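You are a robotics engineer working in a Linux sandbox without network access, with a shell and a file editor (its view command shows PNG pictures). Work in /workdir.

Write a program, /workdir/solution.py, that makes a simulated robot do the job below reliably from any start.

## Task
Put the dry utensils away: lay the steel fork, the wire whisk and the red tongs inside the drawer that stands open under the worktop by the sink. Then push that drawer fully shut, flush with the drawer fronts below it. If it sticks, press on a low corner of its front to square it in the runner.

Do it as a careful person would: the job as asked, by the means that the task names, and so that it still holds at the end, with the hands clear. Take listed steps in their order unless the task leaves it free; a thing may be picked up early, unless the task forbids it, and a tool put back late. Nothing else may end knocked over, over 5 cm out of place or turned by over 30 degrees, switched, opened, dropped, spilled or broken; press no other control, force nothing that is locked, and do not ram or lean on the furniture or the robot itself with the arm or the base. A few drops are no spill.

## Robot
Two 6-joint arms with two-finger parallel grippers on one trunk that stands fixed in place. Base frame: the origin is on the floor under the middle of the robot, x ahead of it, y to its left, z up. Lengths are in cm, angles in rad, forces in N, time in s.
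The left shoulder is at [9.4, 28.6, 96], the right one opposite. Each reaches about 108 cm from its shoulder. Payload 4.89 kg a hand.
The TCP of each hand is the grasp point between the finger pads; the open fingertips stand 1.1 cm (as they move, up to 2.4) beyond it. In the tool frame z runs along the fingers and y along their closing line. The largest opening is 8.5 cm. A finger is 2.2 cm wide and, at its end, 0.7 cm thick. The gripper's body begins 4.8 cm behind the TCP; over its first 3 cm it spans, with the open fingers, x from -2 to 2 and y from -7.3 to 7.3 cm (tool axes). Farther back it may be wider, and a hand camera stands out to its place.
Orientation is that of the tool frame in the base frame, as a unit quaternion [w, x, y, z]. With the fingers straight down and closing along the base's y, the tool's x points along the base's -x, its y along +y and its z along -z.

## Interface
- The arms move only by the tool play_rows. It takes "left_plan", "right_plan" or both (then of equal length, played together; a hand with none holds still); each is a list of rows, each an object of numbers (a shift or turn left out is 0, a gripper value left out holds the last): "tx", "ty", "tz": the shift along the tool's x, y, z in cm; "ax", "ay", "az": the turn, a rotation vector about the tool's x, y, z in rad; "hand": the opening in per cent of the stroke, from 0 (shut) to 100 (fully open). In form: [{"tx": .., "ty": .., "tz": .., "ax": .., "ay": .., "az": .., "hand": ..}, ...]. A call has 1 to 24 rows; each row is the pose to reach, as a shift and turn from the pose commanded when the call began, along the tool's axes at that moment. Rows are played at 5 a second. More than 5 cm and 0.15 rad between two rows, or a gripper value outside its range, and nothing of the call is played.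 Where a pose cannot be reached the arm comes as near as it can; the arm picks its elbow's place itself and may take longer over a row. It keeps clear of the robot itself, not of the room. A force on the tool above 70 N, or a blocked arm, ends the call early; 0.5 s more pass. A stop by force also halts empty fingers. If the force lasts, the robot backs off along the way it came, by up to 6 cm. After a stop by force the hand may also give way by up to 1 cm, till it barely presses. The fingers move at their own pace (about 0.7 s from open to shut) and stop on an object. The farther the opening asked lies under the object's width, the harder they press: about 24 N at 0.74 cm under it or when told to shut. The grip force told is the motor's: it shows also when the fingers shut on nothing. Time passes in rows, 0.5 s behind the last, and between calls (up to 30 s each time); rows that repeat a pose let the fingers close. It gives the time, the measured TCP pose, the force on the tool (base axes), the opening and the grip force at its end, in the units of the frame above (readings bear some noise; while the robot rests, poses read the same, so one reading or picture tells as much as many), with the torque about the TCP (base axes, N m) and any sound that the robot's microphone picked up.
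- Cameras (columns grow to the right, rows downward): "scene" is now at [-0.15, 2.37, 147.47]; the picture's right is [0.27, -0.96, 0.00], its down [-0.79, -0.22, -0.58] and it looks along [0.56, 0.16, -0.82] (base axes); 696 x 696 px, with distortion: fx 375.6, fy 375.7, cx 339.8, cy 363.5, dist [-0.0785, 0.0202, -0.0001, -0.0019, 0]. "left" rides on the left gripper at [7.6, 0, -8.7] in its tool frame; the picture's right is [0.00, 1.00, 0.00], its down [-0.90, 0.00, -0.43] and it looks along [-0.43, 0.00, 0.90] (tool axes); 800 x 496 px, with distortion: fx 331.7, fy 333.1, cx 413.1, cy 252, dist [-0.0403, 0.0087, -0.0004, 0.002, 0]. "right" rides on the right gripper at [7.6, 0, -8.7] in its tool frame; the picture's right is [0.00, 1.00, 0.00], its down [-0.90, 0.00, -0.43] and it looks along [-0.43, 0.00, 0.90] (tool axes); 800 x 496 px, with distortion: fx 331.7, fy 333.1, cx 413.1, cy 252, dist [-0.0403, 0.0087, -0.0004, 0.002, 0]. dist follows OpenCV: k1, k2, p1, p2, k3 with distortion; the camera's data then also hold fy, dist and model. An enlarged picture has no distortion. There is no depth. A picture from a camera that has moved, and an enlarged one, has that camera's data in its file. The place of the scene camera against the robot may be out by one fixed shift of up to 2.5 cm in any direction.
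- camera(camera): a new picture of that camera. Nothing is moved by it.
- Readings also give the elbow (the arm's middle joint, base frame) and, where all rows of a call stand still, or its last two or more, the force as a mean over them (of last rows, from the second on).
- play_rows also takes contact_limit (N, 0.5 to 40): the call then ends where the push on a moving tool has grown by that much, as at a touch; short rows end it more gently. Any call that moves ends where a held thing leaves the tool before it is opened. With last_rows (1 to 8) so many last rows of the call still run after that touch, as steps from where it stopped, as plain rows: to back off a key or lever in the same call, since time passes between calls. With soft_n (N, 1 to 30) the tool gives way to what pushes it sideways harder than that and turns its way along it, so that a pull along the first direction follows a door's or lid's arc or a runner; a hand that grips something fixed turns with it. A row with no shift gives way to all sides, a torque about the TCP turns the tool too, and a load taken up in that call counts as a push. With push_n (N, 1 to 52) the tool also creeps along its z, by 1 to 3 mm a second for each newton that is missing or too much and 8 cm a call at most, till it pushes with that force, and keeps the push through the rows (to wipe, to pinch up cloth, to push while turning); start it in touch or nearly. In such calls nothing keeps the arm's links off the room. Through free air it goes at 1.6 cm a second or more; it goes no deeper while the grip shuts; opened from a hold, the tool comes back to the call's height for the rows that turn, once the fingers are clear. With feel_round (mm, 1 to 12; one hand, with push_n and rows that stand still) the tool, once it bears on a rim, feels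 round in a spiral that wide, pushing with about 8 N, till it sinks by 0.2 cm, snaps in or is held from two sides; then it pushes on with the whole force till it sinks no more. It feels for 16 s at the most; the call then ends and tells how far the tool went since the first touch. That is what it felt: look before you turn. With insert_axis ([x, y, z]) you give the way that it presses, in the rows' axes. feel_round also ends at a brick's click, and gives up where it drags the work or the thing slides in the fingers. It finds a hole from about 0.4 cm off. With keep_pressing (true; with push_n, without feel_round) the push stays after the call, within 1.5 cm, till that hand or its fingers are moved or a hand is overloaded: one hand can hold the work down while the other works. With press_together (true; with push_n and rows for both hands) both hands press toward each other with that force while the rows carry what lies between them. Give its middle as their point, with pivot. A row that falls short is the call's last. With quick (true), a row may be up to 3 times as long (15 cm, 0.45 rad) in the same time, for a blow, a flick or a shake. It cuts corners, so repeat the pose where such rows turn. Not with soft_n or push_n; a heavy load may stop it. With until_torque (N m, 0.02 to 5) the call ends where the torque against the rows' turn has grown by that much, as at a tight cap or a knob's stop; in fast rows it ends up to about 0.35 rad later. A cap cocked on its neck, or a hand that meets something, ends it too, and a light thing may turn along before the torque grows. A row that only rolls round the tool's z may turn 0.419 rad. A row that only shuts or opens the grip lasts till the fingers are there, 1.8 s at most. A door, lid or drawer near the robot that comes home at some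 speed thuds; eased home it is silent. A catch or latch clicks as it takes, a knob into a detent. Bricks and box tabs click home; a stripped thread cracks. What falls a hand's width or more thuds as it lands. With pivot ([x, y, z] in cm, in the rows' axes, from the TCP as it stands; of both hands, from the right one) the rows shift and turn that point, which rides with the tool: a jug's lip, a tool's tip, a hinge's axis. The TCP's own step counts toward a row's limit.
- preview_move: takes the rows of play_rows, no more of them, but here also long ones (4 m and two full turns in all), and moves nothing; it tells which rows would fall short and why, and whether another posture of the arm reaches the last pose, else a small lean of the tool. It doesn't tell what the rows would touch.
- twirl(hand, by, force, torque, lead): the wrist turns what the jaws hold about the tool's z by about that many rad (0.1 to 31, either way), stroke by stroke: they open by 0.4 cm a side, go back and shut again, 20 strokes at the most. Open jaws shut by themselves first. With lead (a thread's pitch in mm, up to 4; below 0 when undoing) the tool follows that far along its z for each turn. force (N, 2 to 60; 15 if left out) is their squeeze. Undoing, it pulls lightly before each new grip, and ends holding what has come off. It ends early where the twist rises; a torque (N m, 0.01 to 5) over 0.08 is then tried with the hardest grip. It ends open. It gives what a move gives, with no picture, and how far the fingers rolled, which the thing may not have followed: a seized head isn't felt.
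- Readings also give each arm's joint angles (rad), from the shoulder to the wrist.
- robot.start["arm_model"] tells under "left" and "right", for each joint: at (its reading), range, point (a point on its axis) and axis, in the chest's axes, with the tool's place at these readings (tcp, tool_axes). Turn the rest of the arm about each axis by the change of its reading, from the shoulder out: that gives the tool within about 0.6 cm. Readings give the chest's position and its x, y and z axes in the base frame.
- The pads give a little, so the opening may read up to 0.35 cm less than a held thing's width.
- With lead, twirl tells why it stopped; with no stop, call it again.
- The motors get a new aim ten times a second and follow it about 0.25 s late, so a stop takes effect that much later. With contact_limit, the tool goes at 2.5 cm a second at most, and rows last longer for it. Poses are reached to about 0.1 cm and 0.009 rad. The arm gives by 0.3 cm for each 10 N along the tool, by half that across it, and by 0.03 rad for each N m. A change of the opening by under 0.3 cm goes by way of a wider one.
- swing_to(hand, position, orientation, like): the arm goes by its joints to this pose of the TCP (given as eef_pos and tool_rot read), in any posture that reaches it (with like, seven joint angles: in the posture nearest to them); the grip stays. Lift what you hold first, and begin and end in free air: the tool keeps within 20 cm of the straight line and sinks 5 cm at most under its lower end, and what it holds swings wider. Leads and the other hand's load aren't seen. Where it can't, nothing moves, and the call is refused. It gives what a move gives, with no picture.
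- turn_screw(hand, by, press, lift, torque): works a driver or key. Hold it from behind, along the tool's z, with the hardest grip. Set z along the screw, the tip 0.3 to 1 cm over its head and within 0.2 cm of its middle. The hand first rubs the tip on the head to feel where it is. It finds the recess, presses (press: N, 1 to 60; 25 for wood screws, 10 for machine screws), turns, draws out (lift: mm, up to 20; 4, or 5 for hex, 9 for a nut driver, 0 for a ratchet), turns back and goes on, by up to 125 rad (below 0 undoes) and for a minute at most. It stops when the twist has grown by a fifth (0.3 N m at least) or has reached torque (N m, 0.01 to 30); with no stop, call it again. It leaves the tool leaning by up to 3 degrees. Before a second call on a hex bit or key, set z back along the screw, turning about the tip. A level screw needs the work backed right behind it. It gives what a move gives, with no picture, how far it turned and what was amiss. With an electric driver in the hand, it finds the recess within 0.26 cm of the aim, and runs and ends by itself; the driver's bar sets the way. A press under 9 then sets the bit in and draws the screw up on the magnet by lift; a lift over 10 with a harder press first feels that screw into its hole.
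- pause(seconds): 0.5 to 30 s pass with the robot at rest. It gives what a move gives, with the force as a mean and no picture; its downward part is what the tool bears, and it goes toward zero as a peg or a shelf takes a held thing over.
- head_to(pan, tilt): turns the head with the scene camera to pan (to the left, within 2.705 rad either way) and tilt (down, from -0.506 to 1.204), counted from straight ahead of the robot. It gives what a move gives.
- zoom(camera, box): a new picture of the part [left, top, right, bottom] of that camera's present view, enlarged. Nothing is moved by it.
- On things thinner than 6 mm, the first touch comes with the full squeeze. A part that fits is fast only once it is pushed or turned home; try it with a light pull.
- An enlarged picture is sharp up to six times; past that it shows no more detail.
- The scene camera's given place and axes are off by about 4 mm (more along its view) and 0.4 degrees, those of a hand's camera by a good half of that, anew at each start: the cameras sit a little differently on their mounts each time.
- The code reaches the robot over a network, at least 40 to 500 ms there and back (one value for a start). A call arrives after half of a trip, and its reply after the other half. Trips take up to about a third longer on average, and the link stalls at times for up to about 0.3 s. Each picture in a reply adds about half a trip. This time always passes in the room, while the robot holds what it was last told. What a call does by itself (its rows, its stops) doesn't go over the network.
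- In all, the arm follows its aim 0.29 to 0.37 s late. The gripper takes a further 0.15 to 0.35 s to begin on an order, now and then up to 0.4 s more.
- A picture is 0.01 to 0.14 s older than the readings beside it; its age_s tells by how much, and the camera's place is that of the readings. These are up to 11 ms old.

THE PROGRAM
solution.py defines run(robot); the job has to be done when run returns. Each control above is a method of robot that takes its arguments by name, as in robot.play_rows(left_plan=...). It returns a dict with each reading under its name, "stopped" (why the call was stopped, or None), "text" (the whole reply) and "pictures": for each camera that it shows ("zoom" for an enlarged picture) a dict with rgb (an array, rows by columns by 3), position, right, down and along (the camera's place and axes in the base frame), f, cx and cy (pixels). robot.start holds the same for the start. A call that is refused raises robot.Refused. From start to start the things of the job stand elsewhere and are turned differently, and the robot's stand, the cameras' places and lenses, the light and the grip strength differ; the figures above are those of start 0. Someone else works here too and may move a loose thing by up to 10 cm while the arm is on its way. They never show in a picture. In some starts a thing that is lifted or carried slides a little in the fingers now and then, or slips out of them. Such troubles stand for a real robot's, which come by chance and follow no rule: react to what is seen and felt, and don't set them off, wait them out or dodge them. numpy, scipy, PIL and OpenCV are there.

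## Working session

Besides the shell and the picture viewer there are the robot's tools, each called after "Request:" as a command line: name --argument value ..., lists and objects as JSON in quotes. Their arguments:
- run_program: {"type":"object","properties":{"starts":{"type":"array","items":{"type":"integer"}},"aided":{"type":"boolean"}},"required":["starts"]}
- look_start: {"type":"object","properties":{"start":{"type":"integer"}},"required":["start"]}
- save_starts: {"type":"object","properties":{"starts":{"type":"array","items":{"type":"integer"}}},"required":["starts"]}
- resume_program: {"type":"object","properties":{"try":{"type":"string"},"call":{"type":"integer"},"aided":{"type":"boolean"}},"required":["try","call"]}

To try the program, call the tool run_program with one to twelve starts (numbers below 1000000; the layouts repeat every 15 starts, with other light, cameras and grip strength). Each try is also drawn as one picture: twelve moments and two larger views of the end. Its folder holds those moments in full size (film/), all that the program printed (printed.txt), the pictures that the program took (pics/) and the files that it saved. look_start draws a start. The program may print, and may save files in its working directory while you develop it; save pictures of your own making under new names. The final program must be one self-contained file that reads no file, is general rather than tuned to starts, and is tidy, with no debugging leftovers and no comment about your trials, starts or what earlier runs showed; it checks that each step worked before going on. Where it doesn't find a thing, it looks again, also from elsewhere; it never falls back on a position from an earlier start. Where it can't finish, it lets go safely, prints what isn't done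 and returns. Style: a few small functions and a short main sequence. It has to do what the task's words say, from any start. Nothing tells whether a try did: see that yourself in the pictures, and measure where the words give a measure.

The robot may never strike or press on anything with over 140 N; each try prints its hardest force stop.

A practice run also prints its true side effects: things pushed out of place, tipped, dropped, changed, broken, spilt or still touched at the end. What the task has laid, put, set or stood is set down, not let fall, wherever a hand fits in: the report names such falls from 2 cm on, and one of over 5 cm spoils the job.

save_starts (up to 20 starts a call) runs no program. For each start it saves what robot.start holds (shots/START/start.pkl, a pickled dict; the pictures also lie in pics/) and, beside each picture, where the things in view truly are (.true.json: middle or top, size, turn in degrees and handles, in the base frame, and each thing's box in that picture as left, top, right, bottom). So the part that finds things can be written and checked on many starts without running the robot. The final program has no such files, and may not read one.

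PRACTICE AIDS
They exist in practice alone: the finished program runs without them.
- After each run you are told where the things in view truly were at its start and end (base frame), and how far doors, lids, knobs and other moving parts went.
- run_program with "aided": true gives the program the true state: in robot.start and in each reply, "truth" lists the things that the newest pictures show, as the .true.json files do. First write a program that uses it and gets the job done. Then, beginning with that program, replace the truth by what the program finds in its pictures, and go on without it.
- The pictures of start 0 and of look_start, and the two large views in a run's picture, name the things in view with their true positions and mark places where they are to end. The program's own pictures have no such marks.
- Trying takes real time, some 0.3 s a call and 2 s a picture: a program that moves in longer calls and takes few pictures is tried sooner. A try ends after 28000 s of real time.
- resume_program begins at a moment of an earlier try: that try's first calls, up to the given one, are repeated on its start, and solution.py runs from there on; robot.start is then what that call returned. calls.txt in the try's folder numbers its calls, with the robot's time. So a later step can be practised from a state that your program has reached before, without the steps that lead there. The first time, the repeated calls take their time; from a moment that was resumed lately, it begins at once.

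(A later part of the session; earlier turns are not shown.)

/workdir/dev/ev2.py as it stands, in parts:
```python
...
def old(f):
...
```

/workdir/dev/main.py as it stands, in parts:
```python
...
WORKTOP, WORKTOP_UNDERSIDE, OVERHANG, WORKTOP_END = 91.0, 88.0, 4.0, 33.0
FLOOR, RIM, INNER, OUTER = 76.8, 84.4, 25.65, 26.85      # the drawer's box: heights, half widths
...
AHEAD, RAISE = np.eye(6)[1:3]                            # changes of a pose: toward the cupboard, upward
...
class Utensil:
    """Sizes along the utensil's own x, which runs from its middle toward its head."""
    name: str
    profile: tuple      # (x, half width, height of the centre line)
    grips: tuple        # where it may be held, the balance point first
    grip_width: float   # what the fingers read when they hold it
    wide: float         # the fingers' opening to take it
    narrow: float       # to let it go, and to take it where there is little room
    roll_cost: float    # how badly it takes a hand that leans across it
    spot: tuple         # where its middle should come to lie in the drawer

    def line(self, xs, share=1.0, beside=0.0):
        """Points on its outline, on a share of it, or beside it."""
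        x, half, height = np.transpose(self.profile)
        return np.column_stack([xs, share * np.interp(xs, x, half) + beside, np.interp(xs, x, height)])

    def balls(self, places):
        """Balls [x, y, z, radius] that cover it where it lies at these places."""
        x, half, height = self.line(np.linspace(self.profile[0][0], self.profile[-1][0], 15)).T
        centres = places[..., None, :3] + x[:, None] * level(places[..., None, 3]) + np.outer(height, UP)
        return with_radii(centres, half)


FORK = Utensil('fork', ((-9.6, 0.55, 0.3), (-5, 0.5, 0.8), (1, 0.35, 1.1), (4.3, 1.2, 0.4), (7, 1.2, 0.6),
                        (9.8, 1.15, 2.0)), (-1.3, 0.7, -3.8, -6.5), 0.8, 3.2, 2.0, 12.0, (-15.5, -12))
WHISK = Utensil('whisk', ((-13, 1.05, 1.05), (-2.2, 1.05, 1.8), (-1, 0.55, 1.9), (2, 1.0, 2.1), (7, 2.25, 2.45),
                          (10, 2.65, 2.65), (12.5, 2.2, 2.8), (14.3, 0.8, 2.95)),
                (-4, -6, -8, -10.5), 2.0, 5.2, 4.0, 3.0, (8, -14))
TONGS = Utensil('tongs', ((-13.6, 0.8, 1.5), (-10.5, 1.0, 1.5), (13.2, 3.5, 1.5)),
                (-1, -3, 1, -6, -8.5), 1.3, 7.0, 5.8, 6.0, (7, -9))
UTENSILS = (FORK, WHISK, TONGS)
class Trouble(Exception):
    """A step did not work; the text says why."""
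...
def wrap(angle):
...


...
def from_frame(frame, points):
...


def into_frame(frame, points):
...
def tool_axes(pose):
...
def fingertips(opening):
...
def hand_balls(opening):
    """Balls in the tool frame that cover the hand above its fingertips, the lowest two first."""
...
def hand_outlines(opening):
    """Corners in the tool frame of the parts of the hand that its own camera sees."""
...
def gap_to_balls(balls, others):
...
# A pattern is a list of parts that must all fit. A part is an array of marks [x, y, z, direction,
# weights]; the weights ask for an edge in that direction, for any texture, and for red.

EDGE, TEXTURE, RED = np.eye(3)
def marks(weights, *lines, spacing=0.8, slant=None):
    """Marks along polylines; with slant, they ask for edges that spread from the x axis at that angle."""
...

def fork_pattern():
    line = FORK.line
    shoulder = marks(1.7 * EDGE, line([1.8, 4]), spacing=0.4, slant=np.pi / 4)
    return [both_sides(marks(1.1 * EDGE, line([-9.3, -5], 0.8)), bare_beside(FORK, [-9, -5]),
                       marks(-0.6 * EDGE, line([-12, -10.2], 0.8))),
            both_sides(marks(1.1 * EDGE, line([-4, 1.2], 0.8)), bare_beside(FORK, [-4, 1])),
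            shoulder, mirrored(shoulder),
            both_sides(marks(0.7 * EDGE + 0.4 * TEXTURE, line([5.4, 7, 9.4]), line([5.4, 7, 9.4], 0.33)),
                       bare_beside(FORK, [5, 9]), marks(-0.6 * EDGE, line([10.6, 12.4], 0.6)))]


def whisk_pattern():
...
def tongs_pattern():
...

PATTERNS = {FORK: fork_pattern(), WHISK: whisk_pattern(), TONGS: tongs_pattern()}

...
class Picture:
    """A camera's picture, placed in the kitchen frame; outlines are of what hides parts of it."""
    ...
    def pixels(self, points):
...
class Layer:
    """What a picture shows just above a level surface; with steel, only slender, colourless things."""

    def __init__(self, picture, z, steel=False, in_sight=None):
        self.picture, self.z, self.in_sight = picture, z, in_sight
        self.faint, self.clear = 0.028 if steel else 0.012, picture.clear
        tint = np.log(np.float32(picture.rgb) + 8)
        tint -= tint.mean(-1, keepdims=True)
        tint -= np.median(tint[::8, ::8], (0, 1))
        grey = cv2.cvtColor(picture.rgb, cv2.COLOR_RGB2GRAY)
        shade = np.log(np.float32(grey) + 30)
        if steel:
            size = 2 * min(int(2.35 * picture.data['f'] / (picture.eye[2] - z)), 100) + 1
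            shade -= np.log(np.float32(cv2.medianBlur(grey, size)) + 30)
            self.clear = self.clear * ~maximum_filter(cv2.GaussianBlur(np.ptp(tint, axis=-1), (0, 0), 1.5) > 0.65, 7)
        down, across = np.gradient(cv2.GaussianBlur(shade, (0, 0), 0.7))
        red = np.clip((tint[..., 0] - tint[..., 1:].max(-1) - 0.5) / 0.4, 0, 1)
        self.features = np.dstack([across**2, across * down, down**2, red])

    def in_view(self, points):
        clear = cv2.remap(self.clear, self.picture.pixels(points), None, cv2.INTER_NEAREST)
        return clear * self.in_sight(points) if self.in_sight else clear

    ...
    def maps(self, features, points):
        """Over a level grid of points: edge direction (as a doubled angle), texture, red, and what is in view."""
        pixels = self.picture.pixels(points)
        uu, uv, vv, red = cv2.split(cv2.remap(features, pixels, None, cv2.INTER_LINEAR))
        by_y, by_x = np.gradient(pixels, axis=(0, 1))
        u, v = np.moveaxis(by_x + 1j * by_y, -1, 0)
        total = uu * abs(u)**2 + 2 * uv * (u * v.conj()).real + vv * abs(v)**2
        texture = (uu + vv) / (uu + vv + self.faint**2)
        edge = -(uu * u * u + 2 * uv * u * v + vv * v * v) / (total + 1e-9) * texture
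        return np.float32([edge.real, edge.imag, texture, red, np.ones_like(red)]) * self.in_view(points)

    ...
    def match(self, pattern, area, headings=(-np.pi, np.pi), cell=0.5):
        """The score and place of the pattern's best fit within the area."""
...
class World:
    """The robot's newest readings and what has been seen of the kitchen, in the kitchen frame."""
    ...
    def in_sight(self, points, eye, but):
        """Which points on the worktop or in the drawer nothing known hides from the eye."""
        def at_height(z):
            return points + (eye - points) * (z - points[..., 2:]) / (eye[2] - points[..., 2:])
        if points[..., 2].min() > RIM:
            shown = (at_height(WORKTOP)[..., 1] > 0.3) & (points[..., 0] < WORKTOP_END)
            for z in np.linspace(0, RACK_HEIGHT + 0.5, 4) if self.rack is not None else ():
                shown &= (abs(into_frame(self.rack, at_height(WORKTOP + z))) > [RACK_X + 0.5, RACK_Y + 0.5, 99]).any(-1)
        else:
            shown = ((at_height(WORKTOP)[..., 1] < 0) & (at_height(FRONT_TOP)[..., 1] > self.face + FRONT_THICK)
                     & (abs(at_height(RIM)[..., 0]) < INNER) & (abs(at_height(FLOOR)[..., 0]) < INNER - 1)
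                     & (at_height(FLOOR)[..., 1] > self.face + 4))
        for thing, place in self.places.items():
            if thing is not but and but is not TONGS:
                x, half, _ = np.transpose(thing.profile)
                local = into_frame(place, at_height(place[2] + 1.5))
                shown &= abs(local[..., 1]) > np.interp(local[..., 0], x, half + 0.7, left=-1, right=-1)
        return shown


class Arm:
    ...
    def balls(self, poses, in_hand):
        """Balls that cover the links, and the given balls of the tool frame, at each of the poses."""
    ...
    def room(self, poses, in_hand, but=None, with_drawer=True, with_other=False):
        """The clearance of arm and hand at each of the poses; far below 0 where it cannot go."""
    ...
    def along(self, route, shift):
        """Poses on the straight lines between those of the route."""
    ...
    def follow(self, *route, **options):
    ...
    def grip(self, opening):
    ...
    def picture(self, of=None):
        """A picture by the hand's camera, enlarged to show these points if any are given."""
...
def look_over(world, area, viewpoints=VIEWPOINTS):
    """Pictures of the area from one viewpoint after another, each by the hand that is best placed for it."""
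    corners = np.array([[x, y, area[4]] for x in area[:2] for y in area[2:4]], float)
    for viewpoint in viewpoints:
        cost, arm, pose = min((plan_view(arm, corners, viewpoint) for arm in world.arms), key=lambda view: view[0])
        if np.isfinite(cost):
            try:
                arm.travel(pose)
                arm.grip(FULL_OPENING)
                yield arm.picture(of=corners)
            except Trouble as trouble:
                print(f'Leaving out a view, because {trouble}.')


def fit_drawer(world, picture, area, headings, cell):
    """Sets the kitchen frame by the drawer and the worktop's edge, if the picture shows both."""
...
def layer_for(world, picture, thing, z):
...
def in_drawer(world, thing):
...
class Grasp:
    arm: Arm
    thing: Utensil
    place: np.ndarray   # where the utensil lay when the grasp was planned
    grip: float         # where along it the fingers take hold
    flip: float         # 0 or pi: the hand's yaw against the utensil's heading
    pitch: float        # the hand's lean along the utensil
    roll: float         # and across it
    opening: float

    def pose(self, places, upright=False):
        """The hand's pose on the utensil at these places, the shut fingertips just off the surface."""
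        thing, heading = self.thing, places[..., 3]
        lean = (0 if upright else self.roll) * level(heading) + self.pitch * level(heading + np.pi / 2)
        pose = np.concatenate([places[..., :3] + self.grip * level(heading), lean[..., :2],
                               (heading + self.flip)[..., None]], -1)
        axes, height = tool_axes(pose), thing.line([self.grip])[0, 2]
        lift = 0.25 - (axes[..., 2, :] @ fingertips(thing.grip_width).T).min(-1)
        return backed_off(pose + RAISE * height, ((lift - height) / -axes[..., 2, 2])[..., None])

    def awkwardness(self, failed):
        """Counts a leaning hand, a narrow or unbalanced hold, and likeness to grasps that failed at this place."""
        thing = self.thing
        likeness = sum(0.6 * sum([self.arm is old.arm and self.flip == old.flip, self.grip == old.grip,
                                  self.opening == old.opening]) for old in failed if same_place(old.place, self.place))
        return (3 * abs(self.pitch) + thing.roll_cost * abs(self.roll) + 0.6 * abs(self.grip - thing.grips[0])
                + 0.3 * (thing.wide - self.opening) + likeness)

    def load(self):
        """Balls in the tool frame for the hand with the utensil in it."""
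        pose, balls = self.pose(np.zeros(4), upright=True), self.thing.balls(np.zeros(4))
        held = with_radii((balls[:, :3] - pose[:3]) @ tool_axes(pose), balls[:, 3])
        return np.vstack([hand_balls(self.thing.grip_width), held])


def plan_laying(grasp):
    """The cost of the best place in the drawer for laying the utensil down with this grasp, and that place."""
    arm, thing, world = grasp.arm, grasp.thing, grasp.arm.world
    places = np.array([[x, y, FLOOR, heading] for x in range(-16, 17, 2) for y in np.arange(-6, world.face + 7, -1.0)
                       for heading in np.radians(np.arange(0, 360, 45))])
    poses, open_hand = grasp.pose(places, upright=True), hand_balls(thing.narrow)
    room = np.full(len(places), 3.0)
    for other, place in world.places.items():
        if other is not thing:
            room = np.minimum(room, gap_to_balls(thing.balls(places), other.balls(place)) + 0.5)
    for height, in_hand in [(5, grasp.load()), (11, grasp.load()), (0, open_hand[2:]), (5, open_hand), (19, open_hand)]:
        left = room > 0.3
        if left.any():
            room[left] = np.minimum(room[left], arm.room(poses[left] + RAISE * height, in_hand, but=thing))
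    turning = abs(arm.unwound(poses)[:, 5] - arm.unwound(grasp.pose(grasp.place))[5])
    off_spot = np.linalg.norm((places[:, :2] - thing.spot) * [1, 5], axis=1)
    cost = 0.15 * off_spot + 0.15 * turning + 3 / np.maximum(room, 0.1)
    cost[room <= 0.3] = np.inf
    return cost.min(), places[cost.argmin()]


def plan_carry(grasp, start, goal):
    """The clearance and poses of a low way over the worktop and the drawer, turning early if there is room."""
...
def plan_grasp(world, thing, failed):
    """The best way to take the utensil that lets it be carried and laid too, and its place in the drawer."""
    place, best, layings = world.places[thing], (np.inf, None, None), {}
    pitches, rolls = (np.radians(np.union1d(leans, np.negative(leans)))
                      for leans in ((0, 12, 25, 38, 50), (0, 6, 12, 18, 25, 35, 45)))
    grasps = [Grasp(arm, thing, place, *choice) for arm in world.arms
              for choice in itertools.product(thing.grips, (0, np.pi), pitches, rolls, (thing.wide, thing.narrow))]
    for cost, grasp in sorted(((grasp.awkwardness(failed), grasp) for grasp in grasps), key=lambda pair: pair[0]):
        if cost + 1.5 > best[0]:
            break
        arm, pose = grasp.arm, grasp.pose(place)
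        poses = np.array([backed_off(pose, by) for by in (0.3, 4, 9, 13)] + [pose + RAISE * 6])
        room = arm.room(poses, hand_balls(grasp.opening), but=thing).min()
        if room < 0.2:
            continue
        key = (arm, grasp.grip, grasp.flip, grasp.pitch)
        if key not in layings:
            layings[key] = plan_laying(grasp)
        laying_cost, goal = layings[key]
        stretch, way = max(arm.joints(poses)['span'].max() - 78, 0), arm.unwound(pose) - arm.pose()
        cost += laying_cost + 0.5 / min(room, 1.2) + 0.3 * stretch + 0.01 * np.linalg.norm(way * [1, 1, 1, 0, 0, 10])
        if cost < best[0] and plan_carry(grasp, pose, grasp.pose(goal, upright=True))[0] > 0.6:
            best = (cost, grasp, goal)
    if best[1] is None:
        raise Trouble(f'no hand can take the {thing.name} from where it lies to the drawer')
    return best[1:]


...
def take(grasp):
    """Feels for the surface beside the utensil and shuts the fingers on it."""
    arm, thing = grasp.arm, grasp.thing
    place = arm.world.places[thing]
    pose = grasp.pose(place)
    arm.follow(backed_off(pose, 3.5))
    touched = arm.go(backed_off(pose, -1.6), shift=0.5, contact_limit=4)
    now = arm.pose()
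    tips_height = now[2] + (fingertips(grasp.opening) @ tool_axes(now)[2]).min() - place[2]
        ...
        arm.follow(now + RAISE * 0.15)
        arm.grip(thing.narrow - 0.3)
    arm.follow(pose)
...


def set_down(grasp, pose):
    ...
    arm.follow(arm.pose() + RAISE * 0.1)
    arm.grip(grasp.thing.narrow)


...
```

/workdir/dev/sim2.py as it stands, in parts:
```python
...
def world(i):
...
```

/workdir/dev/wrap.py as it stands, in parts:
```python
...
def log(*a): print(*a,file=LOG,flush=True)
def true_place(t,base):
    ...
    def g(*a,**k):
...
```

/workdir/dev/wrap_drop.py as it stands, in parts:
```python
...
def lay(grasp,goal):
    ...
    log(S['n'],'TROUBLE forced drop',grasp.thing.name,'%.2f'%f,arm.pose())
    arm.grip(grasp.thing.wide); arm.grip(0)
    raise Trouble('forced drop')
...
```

View /tmp/o.png

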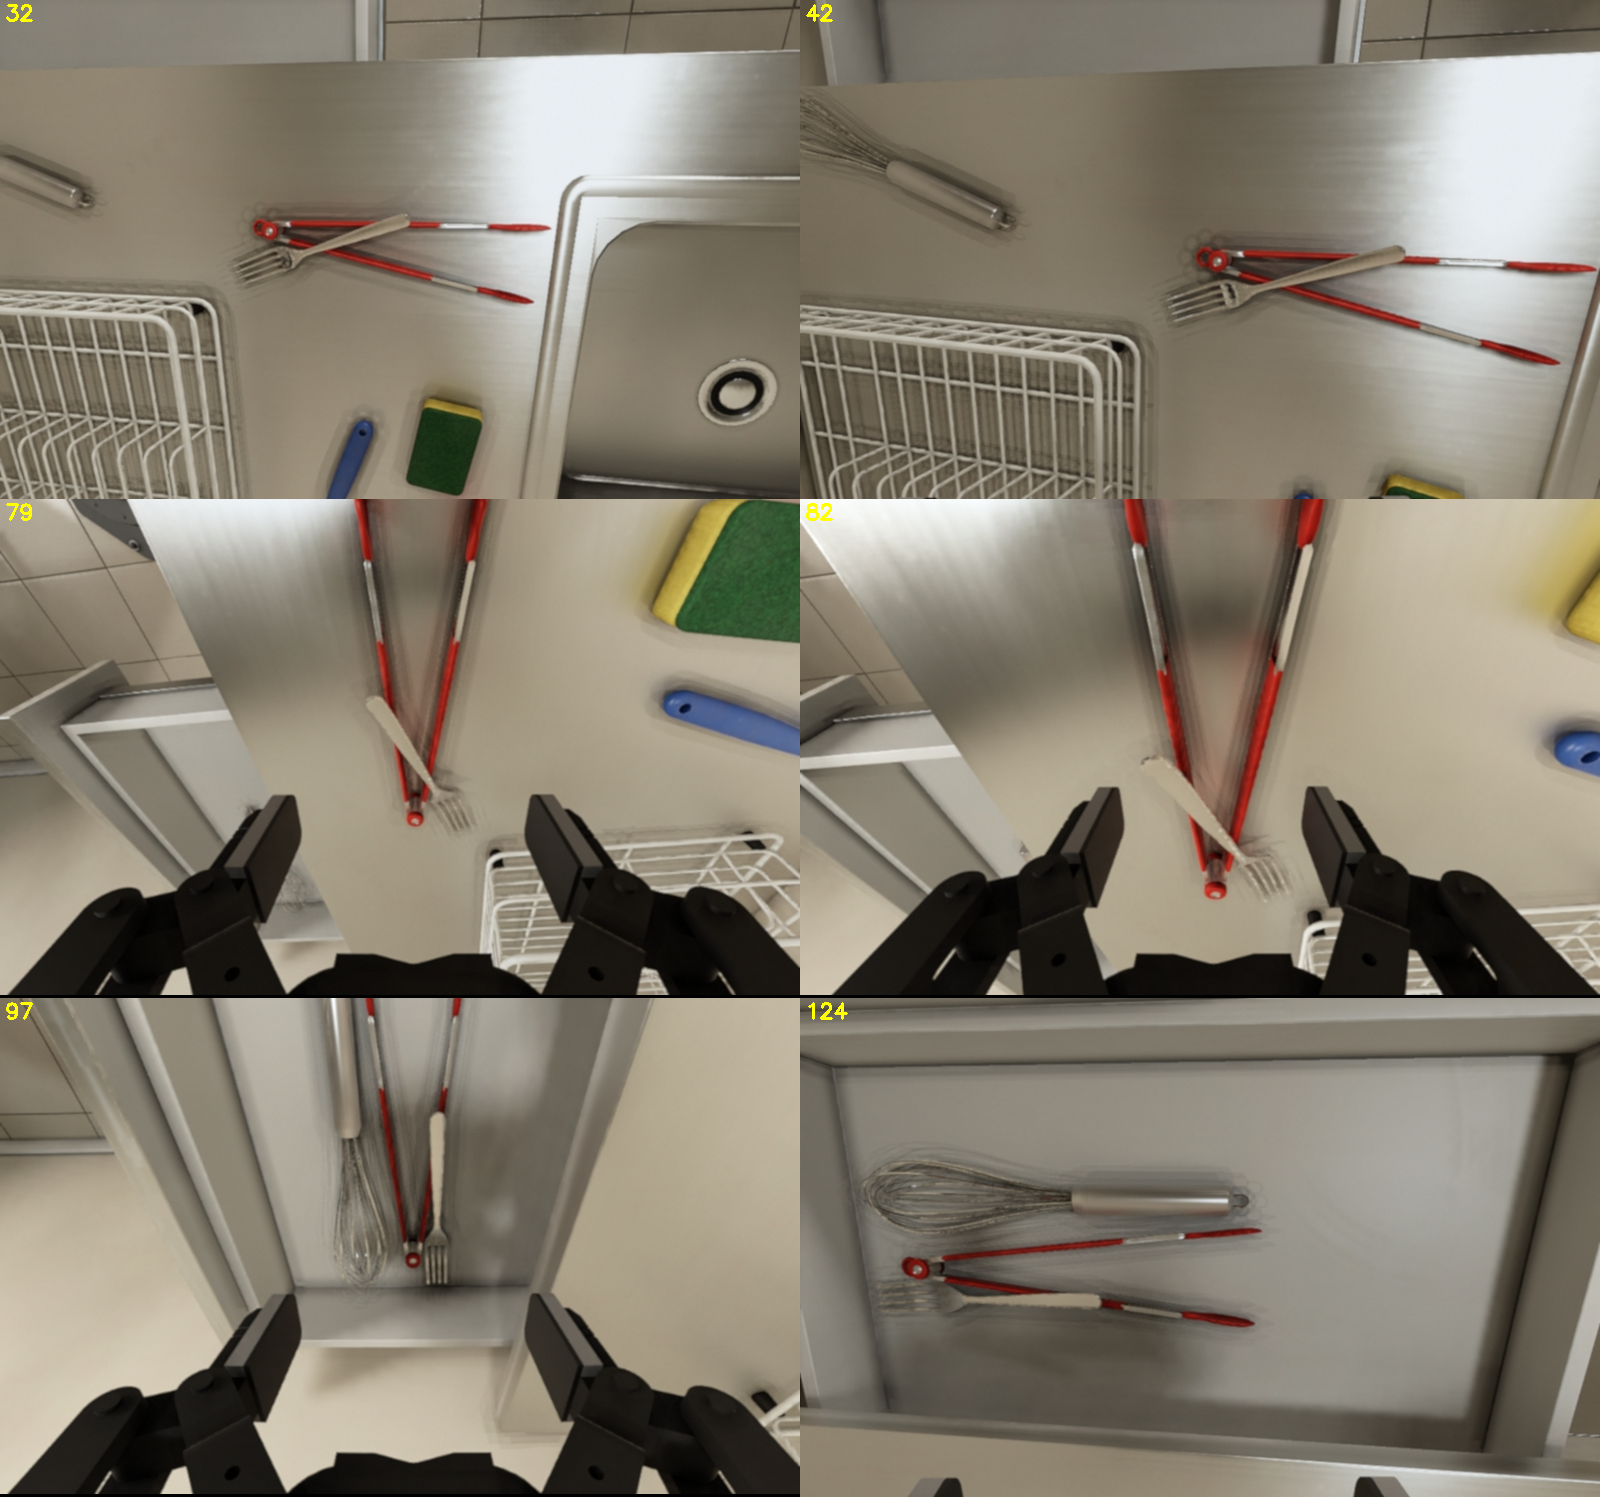

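```bash
cd /workdir/dev; export OMP_NUM_THREADS=1 OPENBLAS_NUM_THREADS=1; cat > ev3.py <<'E'
"""survey pictures of logged runs: score at the true place against the best score elsewhere"""
import sys,pickle,glob,os,importlib; import look,sim2,numpy as np,cv2
from multiprocessing import Pool
cv2.setNumThreads(1)
np.set_printoptions(suppress=True,linewidth=200,precision=2)
M=importlib.import_module(sys.argv[1]); globals().update({k:v for k,v in vars(M).items() if not k.startswith('__')})
def items(run):
    out=[]
    for d in look.load(run)[2:]:
        if 'dist' in d['data'] and np.any(d['data']['dist']): continue
        if d['face'] is None or d['rack'] is None: continue
        P=Picture(d['data'],d['base'],d['pose'][:3]+hand_outlines(d['opening'])@tool_axes(d['pose']).T); H,W=P.clear.shape; best=None
        for a in [(-INNER,INNER,d['face']+3,3,FLOOR),(-18,30,-2,26,WORKTOP),(-54,-4,-2,38,WORKTOP),(-38,14,-2,30,WORKTOP)]:
            px=P.pixels(np.array([[x,y,a[4]] for x in a[:2] for y in a[2:4]],float)); e=abs((px.min(0)+px.max(0))/2-[W/2,H/2]).sum()+min(abs(np.ptp(px,axis=0)/[W,H]-.9))*300
            if best is None or e<best[0]: best=(e,a)
        a=best[1]; w=World.__new__(World); w.base,w.face,w.rack=d['base'],d['face'],d['rack']
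        w.places={t:sim2.true_place(d['truth'][t.name],w.base) for t in UTENSILS if t.name in d['truth']}
        for th in (FORK,WHISK):
            L=layer_for(w,P,th,a[4]); s,q=L.match(PATTERNS[th],a); pl=w.places.get(th); ok=False; ts=None; piled=False
            if pl is not None and pl[2]==a[4]:
                e=into_frame(pl,q[:3]); ok=abs(e[0])<3 and abs(e[1])<1.5 and abs(wrap(q[3]-pl[3]))<.25
                ends=from_frame(pl,th.line([th.profile[0][0],th.profile[-1][0]],0)); px=P.pixels(ends)
                if (px>0).all() and (px<[W,H]).all() and a[0]<pl[0]<a[1] and a[2]<pl[1]<a[3]:
                    ts=s if ok else L.match(PATTERNS[th],(pl[0]-1.5,pl[0]+1.6,pl[1]-1.5,pl[1]+1.6),(pl[3]-.12,pl[3]+.13))[0]
                piled=any(gap_to_balls(th.balls(pl),o.balls(p))<0 for o,p in w.places.items() if o is not th)
                near=np.linalg.norm(e[:2])<6 and abs(wrap(q[3]-pl[3]))<.3
            else: near=False
            out.append(dict(run=run,n=d['n'],th=th.name,ts=ts,bad=None if ok or near else s,q=q,piled=piled,z=a[4]))
    return out
if __name__=='__main__':
    runs=[os.path.basename(os.path.dirname(f)) for g in sys.argv[2:] for f in sorted(glob.glob('/workdir/runs/'+g+'/data.pkl'))]
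    with Pool(2) as p: R=sum(p.map(items,runs,chunksize=1),[])
    pickle.dump(R,open('R3_%s.pkl'%sys.argv[1],'wb'))
    for th in ('fork','whisk'):
        q=[r for r in R if r['th']==th]
        t=[r['ts'] for r in q if r['ts'] and not r['piled']]; b=sorted([r for r in q if r['bad']],key=lambda r:-r['bad'])
        print(th,'true',len(t),np.percentile(t,[0,5,25,50]),'bad',len(b),np.percentile([r['bad'] for r in b],[50,90,100]))
        print('  piled',' '.join('%s:%d %.2f'%(r['run'][-3:],r['n'],r['ts']) for r in q if r['ts'] and r['piled']))
        print('  worst',' '.join('%s:%d %.2f %s'%(r['run'][:3]+r['run'][-3:],r['n'],r['bad'],(r['q'][[0,1,3]]*[1,1,57.3]).round().astype(int)) for r in b[:6]))
E
time python ev3.py main '019_start92' '017*' '015_start40' '018_start8*'
```

```text
fork true 33 [0.17 0.52 0.77 0.86] bad 78 [0.3  0.47 0.57]
  piled t92:32 0.28 t92:34 0.22 t92:40 0.27 t92:42 0.33 t92:50 0.15 t92:52 0.21 t92:107 0.49 t92:116 0.25 t92:124 0.38 t60:154 0.95 t63:131 0.96
  worst 015t40:56 0.57 [-24  -3  83] 019t92:107 0.56 [-23  -3  82] 019t92:54 0.55 [-24  -3  83] 018t84:65 0.53 [-47  20 -99] 015t40:52 0.52 [-50  37  97] 018t89:12 0.51 [ -48   20 -113]
whisk true 40 [0.69 0.72 0.79 0.87] bad 69 [0.37 0.47 0.51]
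  piled t92:107 0.87 t92:116 0.66 t92:124 0.75 t63:131 0.34
  worst 018t84:13 0.51 [-47  23 -94] 018t84:65 0.50 [-47  23 -94] 017t60:149 0.50 [-47  23 -93] 017t60:14 0.49 [-47  23 -93] 017t60:64 0.48 [-47  22 -93] 017t60:41 0.48 [-47  23 -93]
real	1m35.007s
user	3m1.519s
sys	0m0.504s
```

```bash
cd /workdir/dev; export OMP_NUM_THREADS=1 OPENBLAS_NUM_THREADS=1; python - <<'E'
base=open('main.py').read()
def mk(name,*pairs):
    s=base
    for a,b in pairs:
        assert s.count(a)==1,a
        s=s.replace(a,b)
    open(name+'.py','w').write(s)
nohull=("if thing is not but and but is not TONGS:","if thing is not but and TONGS not in (thing, but):")
mask="            self.clear = self.clear * ~maximum_filter(cv2.GaussianBlur(np.ptp(tint, axis=-1), (0, 0), 1.5) > 0.65, 7)\n"
red="        red = np.clip((tint[..., 0] - tint[..., 1:].max(-1) - 0.5) / 0.4, 0, 1)\n"
colour=(red,"        red = np.clip(((np.ptp(tint, axis=-1) if steel else tint[..., 0] - tint[..., 1:].max(-1)) - 0.5) / 0.4, 0, 1)\n")
neg=("PATTERNS = {FORK: fork_pattern(), WHISK: whisk_pattern(), TONGS: tongs_pattern()}",
"""def colourless(thing,pattern):
    out=[]
    for part in pattern:
        pos=part[part[:,4]>0]; out.append(np.vstack([part,marks(-RED,thing.line([pos[:,0].min(),pos[:,0].max()+.1],0))]))
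    return out
PATTERNS = {FORK: colourless(FORK,fork_pattern()), WHISK: colourless(WHISK,whisk_pattern()), TONGS: tongs_pattern()}""")
mk('v2',nohull,(mask,''),colour,neg)
mk('v3',nohull,(mask,"            shade *= ~maximum_filter(cv2.GaussianBlur(np.ptp(tint, axis=-1), (0, 0), 1) > 0.65, 3)\n"),colour,neg)
E
sed -i 's/^M=importlib.import_module(sys.argv\[1\]); /M=importlib.import_module(sys.argv[1]); /' ev3.py
for v in v2 v3; do echo $v; python ev3.py $v '019_start92' '017*' '015_start40' '018_start8*'; done
```

```text
v2
fork true 33 [0.29 0.46 0.77 0.85] bad 74 [0.34 0.5  0.57]
  piled t92:32 0.89 t92:34 0.65 t92:40 0.85 t92:42 0.90 t92:50 0.20 t92:52 0.46 t92:107 0.55 t92:116 0.63 t92:124 0.72 t60:154 0.95 t63:131 0.95
  worst 015t40:56 0.57 [-24  -3  83] 019t92:52 0.57 [-26  17 178] 019t92:107 0.56 [-23  -3  82] 019t92:54 0.55 [-24  -3  83] 015t40:10 0.54 [-19  19 165] 018t84:65 0.53 [-47  20 -99]
whisk true 40 [0.69 0.72 0.79 0.87] bad 70 [0.4  0.48 0.53]
  piled t92:107 0.84 t92:116 0.63 t92:124 0.74 t63:131 0.62
  worst 019t92:52 0.53 [-32  16 -12] 018t84:13 0.51 [-47  23 -94] 019t92:13 0.50 [-34  18   0] 018t84:65 0.50 [-47  23 -94] 017t60:149 0.50 [-47  23 -93] 017t60:14 0.49 [-47  23 -93]
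v3
fork true 33 [0.19 0.47 0.77 0.86] bad 73 [0.33 0.48 0.57]
  piled t92:32 0.87 t92:34 0.64 t92:40 0.83 t92:42 0.90 t92:50 0.28 t92:52 0.43 t92:107 0.47 t92:116 0.48 t92:124 0.69 t60:154 0.96 t63:131 0.96
  worst 015t40:56 0.57 [-24  -3  83] 019t92:107 0.56 [-23  -3  82] 019t92:54 0.55 [-24  -3  83] 018t84:65 0.53 [-47  20 -99] 015t40:52 0.52 [-50  37  97] 018t89:12 0.51 [ -48   20 -113]
whisk true 40 [0.69 0.72 0.79 0.87] bad 70 [0.37 0.48 0.51]
  piled t92:107 0.84 t92:116 0.64 t92:124 0.74 t63:131 0.65
  worst 018t84:13 0.51 [-47  23 -94] 018t84:65 0.50 [-47  23 -94] 017t60:149 0.50 [-47  23 -93] 017t60:14 0.49 [-47  23 -93] 017t60:64 0.48 [-47  22 -93] 017t60:41 0.48 [-47  23 -93]
```

```bash
cd /workdir/dev; export OMP_NUM_THREADS=1 OPENBLAS_NUM_THREADS=1; cmp main.py ../solution.py && echo same; cp main.py main_v2.py; python - <<'E'
s=open('main.py').read()
def rep(a,b,n=1):
    global s
    assert s.count(a)==n,(a,s.count(a))
    s=s.replace(a,b)
# colour instead of masks
rep("if thing is not but and but is not TONGS:","if thing is not but and TONGS not in (thing, but):")
rep("            self.clear = self.clear * ~maximum_filter(cv2.GaussianBlur(np.ptp(tint, axis=-1), (0, 0), 1.5) > 0.65, 7)\n","")
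rep("        self.faint, self.clear = 0.028 if steel else 0.012, picture.clear\n","        self.faint = 0.028 if steel else 0.012\n")
rep("clear = cv2.remap(self.clear, self.picture","clear = cv2.remap(self.picture.clear, self.picture")
rep("""        red = np.clip((tint[..., 0] - tint[..., 1:].max(-1) - 0.5) / 0.4, 0, 1)
        self.features = np.dstack([across**2, across * down, down**2, red])
""","""        colour = np.ptp(tint, axis=-1) if steel else tint[..., 0] - tint[..., 1:].max(-1)
        self.features = np.dstack([across**2, across * down, down**2, np.clip((colour - 0.5) / 0.4, 0, 1)])
""")
rep('''"""What a picture shows just above a level surface; with steel, only slender, colourless things."""''',
    '''"""What a picture shows just above a level surface: red is its colour, or with steel, any hue is."""''')
rep("texture, red, and what is in view","texture, colour, and what is in view")
rep("uu, uv, vv, red = ","uu, uv, vv, colour = ")
rep("texture, red, np.ones_like(red)]","texture, colour, np.ones_like(colour)]")
rep("for any texture, and for red.","for any texture, and for colour.")
s=s.replace("RED","COLOUR")
rep("""def fork_pattern():""",'''def of_steel(thing, parts):
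    """The parts, each also asking for no colour along its stretch of the centre line."""
    stretches = [part[part[:, 4] > 0, 0] for part in parts]
    return [np.vstack([part, marks(-COLOUR, thing.line([xs.min(), xs.max()], 0))])
            for part, xs in zip(parts, stretches)]


def fork_pattern():''')
rep("PATTERNS = {FORK: fork_pattern(), WHISK: whisk_pattern(), TONGS: tongs_pattern()}",
    "PATTERNS = {FORK: of_steel(FORK, fork_pattern()), WHISK: of_steel(WHISK, whisk_pattern()), TONGS: tongs_pattern()}")
rep("""    arm = np.vstack([marks(COLOUR, line([-10.6, 3.4], beside=-0.2)), marks(-0.4 * COLOUR, line([4.2, 7.4], beside=-0.2)),
""","""    arm = np.vstack([marks(COLOUR, line([-10.6, 3.4], beside=-0.2)),
                     marks(-0.4 * COLOUR, line([4.2, 7.4], beside=-0.2)),
""")
# openings follow the width at the hold
rep("""    grip_width: float   # what the fingers read when they hold it
    wide: float         # the fingers' opening to take it
    narrow: float       # to let it go, and to take it where there is little room
""","""    squeezed: float     # its greatest width in the fingers
    play: float         # the least room to leave between it and the open fingers, both sides together
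""")
rep("(-1.3, 0.7, -3.8, -6.5), 0.8, 3.2, 2.0, 12.0,","(-1.3, 0.7, -3.8, -6.5, 5.8), 2.4, 1.2, 12.0,")
rep("(-4, -6, -8, -10.5), 2.0, 5.2, 4.0, 3.0,","(-4, -6, -8, -10.5), 2.0, 1.9, 3.0,")
rep("(-1, -3, 1, -6, -8.5), 1.3, 7.0, 5.8, 6.0,","(-1, -3, 1, -6, -8.5), 1.3, 1.8, 6.0,")
rep("""    opening: float

    def pose(self, places""","""    spare: float        # how much wider than needed the fingers open

    def __post_init__(self):
        width = 2 * self.thing.line([self.grip])[0, 1]
        self.shut, self.narrow = min(width, self.thing.squeezed), width + self.thing.play
        self.opening = self.narrow + self.spare

    def pose(self, places""")
rep("fingertips(thing.grip_width)","fingertips(self.shut)")
rep("hand_balls(self.thing.grip_width)","hand_balls(self.shut)")
rep("self.opening == old.opening])","self.spare == old.spare])")
rep("+ 0.3 * (thing.wide - self.opening) + likeness)","+ 0.36 * (not self.spare) + likeness)")
rep("hand_balls(thing.narrow)","hand_balls(grasp.narrow)")
rep("pitches, rolls, (thing.wide, thing.narrow))","pitches, rolls, (1.2, 0))")
rep("arm.grip(thing.narrow - 0.3)","arm.grip(grasp.narrow - 0.3)")
rep("arm.grip(grasp.thing.narrow)","arm.grip(grasp.narrow)")
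rep("""        except Trouble as trouble:
            return print(f'Leaving it, because {trouble}.')
""","""        except Trouble as trouble:
            if not in_drawer(world, thing):
                del world.places[thing]     # it must not bar the way to a utensil that it lies on
            return print(f'Leaving it for now, because {trouble}.')
""")
open('main.py','w').write(s)
E
sed -i 's/grasp.thing.wide/grasp.opening/' wrap_drop.py; awk 'length>120' main.py; python ev2.py '018*'; python - <<'E'
from sim2 import *
w=world(2); w.places[FORK]=np.array([-24,15.4,91,np.radians(18)]); w.places[TONGS]=np.array([-31.9,15.2,91,np.radians(174)])
for th in (FORK,TONGS):
  try: g,goal=plan_grasp(w,th,[]); print(g.arm.side,g.grip,g.flip,g.pitch,g.roll,g.opening,goal)
  except Trouble as t: print(t)
E
```

```text
same
fork hover13 15 s [0.84 0.88 0.94] bad [0.38 0.41 0.42] parts [5] errmax [0.45 0.34 0.96] mean [ 0.1  -0.05 -0.16]
fork hover5 12 s [0.85 0.86 0.94] bad [0.39 0.44 0.46] parts [5] errmax [0.54 0.31 1.22] mean [ 0.07 -0.07 -0.28]
fork grasp 12 s [0.8  0.81 0.91] bad [0.35 0.48 0.64] parts [4, 5] errmax [0.36 0.33 1.49] mean [ 0.04 -0.04 -0.08]
fork laid 7 s [0.89 0.89 0.92] bad [0.35 0.39 0.4 ] parts [5] errmax [0.24 0.37 1.32] mean [-0.05 -0.03  0.4 ]
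whisk hover13 15 s [0.62 0.71 0.86] bad [0.59 0.68 0.72] parts [4, 5] errmax [1.21 0.43 2.56] mean [-0.21 -0.11  0.75]
whisk hover5 13 s [0.61 0.73 0.88] bad [0.6  0.66 0.69] parts [3, 4, 5] errmax [1.47 0.57 5.6 ] mean [-0.24 -0.13  1.13]
whisk grasp 13 s [0.57 0.76 0.92] bad [0.63 0.71 0.76] parts [2, 3] errmax [1.18 0.46 5.46] mean [-0.27 -0.17  0.89]
whisk laid 10 s [0.76 0.77 0.85] bad [0.5  0.57 0.6 ] parts [4, 5] errmax [0.62 0.63 3.93] mean [-0.04 -0.22  1.32]
tongs hover13 14 s [0.71 0.75 0.9 ] bad [0.24 0.28 0.29] parts [3] errmax [0.86 0.41 1.29] mean [-0.45  0.07 -0.22]
tongs hover5 12 s [0.77 0.84 1.  ] bad [0.35 0.45 0.47] parts [2, 3] errmax [0.92 0.4  1.  ] mean [-0.47  0.09 -0.01]
tongs grasp 12 s [0.93 0.95 1.02] bad [0.48 0.6  0.64] parts [2] errmax [1.25 0.33 1.8 ] mean [-0.61  0.06 -0.23]
tongs laid 7 s [0.74 0.78 0.82] bad [0.21 0.25 0.25] parts [3] errmax [0.71 0.48 0.99] mean [-0.49  0.03 -0.08]
left -1.3 3.141592653589793 -0.20943951023931956 -0.10471975511965978 3.215 [-14.  -12.   76.8   5.5]
left -1 3.141592653589793 0.0 0.0 7.004219409282701 [  0.   -10.    76.8    3.14]
```

```bash
cd /workdir/runs; grep -A26 "> plan_grasp whisk" 019_start96/log.txt | grep -v "^[0-9]* [<>] \(clear\|survey\)" | cut -c1-140 | head -30; echo;  grep -A8 "> plan_grasp whisk" 019_start97/log.txt | cut -c1-140 | head -12; echo; grep -A14 "> plan_grasp whisk" 019_start91/log.txt | cut -c1-170 | head -16;  grep -B4 -A8 "slipped out" 019_start102/log.txt | cut -c1-170
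```

```text
34 > plan_grasp whisk
34 < plan_grasp right at -4.0 flip 0 pitch 0 roll 0 o5.2 goal [  8.  -14.   76.8   0. ]
37 t=84 camera right eye [ -3.3   1.5 115.4]
    match whisk 0.70 [ 7.5  5.1 91. ] 15 true [ 7.8  5.2 93.7] err -0.3 -0.0 -0deg 0.4s
40 t=88 camera right eye [ -3.8   2.1 107.1]
    match whisk 0.39 [-1.2  8.1 91. ] 18 true [ 4.4 12.1 93.2] err -6.5 -2.1 -0deg 0.3s
44 t=95 zoom right eye [  2.3  -2.1 132.4]
    match whisk 0.80 [ 4.5 11.1 91. ] 25 true [ 4.4 12.3 93.1] err -0.2 -1.2 6deg 0.6s
44 > plan_grasp whisk
44 < plan_grasp right at -4.0 flip 0 pitch 0 roll 0 o5.2 goal [  8.  -14.   76.8   0. ]
46 t=100 camera right eye [ -6.    6.1 115.4]
    match whisk 0.70 [ 4.3 11.3 91. ] 22 true [ 4.4 12.3 93.1] err -0.3 -0.9 4deg 0.5s
49 t=104 camera right eye [ -6.3   7.  107. ]
    match whisk 0.79 [ 3.3 10.9 91. ] 22 true [ 4.4 12.3 93.1] err -1.4 -1.0 4deg 0.3s
49 > take
51 t=109   stop: row 11 (right hand): TOUCH [] [array([-0.5,  9.4, 93. , -0. ,  0. ,  0.4])]
53 t=110 camera right eye [ -7.4   6.4 102.2]
    match whisk 0.83 [ 4.3 11.3 91. ] 22 true [ 4.4 12.3 93.1] err -0.4 -1.0 4deg 0.3s
54 < take [8.52, 2.03]
54 > lay
59 t=129   stop: row 11 (right hand): TOUCH [] [array([  4. , -13.9,  79.3,   0. ,   0. ,  -0. ])]
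63 < lay 
64 t=136 camera right eye [ -3.5 -14.  107.1]
    match whisk 0.72 [  8.4 -14.   76.8] 1 true [  9.3 -13.2  78.9] err -0.9 -0.9 5deg 0.4s
64 > plan_grasp tongs
64 < plan_grasp right at 1.0 flip 3 pitch 12 roll 0 o7.0 goal [ 10.   -9.   76.8 180. ]
66 t=152 camera right eye [-25.2  -0.6 113.3]
    match tongs 0.93 [-36.4   5.2  91. ] -24 true [-36.1   5.   92.7] err -0.3 -0.0 -0deg 0.1s
69 t=155 camera right eye [-25.8   0.4 105.6]
    match tongs 1.04 [-36.6   5.3  91. ] -24 true [-36.1   5.   92.7] err -0.5 0.1 -0deg 0.1s

34 > plan_grasp whisk
34 < plan_grasp right at -4.0 flip 3 pitch 0 roll 0 o5.2 goal [  8.  -14.   76.8   0. ]
36 t=64 camera right eye [ 11.3   6.1 115.5]
    match whisk 0.75 [10.1  9.5 91. ] -11 true [13.1  9.2 93.7] err -3.0 -0.2 -1deg 0.3s
36 > plan_grasp whisk
36 < plan_grasp right at -4.0 flip 3 pitch 0 roll 0 o5.2 goal [  8.  -14.   76.8   0. ]
38 t=66 camera right eye [ 13.6   8.9 115. ]
    match whisk 0.87 [11.5  9.4 91. ] -10 true [13.1  9.2 93.7] err -1.6 -0.1 -0deg 0.4s
41 t=69 camera right eye [ 15.1   8.9 107.2]
    match whisk 0.95 [12.8  9.2 91. ] -9 true [13.1  9.2 93.7] err -0.3 -0.0 1deg 0.5s
41 > take
43 t=74   stop: row 10 (right hand): TOUCH [] [array([ 8.7,  9.8, 93. , -0. , -0. ,  3. ])]

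33 > plan_grasp whisk
33 < plan_grasp left at -4.0 flip 3 pitch 25 roll 0 o5.2 goal [  8.  -14.   76.8 180. ]
35 t=84 camera left eye [ -9.2   8.8 110.3]
    match whisk 0.83 [ 3.6 10.  91. ] -177 true [ 3.6  9.7 93.7] err -0.1 -0.3 -1deg 0.4s
38 t=88 camera left eye [ -5.5   9.6 103. ]
    match whisk 0.66 [ 3.7  9.8 91. ] -177 true [ 3.6  9.7 93.7] err -0.2 -0.1 0deg 0.4s
38 > take
40 t=94   stop: row 11 (left hand): TOUCH [] [array([ 7.3, 10.1, 93.3,  0. , -0.4,  0.1])]
42 t=95 camera left eye [-3.4  9.5 98.5]
    match whisk 0.58 [ 3. 10. 91.] -180 true [ 3.6  9.7 93.7] err 0.5 -0.3 -3deg 0.3s
43 < take [2.02, 8.5]
43 > lay
45 t=101   stop: row 1 (left hand): the held thing left the tool [] [array([ 7.1, 10.1, 98.9,  0. , -0.4,  0.1])]
45 < lay TROUBLE the left hand was held up: stopped in row 1 (left hand): the held thing left the tool; the commanded pose is now the measured one
45 > clear_hands
--
45 t=96 camera right eye [ -5.6   7.8 102.3]
    match whisk 0.96 [ 5.5 11.4 91. ] 17 true [ 5.5 11.2 93.7] err 0.0 0.2 -1deg 0.3s
46 < take [8.52, 2.0]
46 > lay
47 < lay TROUBLE the whisk slipped out
47 > clear_hands
49 < clear_hands 
49 > survey
52 t=108 zoom right eye [  4.9  11.6 129.7]
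    match whisk 0.91 [ 4.5 11.9 91. ] 19 true [ 5.3 11.8 93.7] err -0.7 0.3 0deg 0.6s
52 < survey 
52 > plan_grasp whisk
52 < plan_grasp right at -4.0 flip 3 pitch 0 roll 0 o4.0 goal [  8.  -14.   76.8   0. ]
```

```bash
cd /workdir/dev; export OMP_NUM_THREADS=1 OPENBLAS_NUM_THREADS=1; python - <<'E'
s=open('main.py').read()
def rep(a,b,n=1):
    global s
    assert s.count(a)==n,(a,s.count(a))
    s=s.replace(a,b)
rep("""        room = arm.room(poses, hand_balls(grasp.opening), but=thing).min()
""","""        room = arm.room(poses, np.vstack([hand_balls(grasp.opening), hand_balls(grasp.shut)[:2]]), but=thing).min()
""")
open('main.py','w').write(s)
E
python - <<'E'
from sim2 import *
w=world(2); w.places[FORK]=np.array([-24,15.4,91,np.radians(18)]); w.places[TONGS]=np.array([-31.9,15.2,91,np.radians(174)])
for th in (FORK,TONGS):
  try: g,goal=plan_grasp(w,th,[]); print(g.arm.side,g.grip,g.flip,g.pitch,g.roll,g.opening,goal)
  except Trouble as t: print(t)
E
cat > wrap_drop2.py <<'E'
"""dev only: lets go of the fork once, where its way passes over the tongs"""
import wrap
from wrap import *
_lay=main.lay; DONE=set()
def lay(grasp,goal):
    if grasp.thing is not FORK or DONE: return _lay(grasp,goal)
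    DONE.add(1)
    arm=grasp.arm; route=plan_carry(grasp,arm.pose(),grasp.pose(goal,upright=True))[1]
    P=arm.along(route[:2],.5); B=TONGS.balls(arm.world.places[TONGS])[2:-2]
    p=P[np.linalg.norm(P[:,None,:2]-B[:,:2],axis=-1).min(1).argmin()]
    arm.follow(route[0],p,shift=2.5)
    log(S['n'],'TROUBLE forced drop',grasp.thing.name,arm.pose())
    arm.grip(grasp.opening); arm.follow(arm.pose()+RAISE); arm.grip(0)
    raise Trouble('forced drop')
main.lay=lay
E
printf "import sys; sys.path.insert(0,'/workdir/dev')\nfrom wrap_drop2 import run\n" > ../solution.py
```

```text
left 5.8 0 -0.20943951023931956 0.0 3.5999999999999996 [-14.   -12.    76.8    0.79]
left -1 3.141592653589793 0.20943951023931956 0.0 7.004219409282701 [  6.   -10.    76.8    3.14]
```

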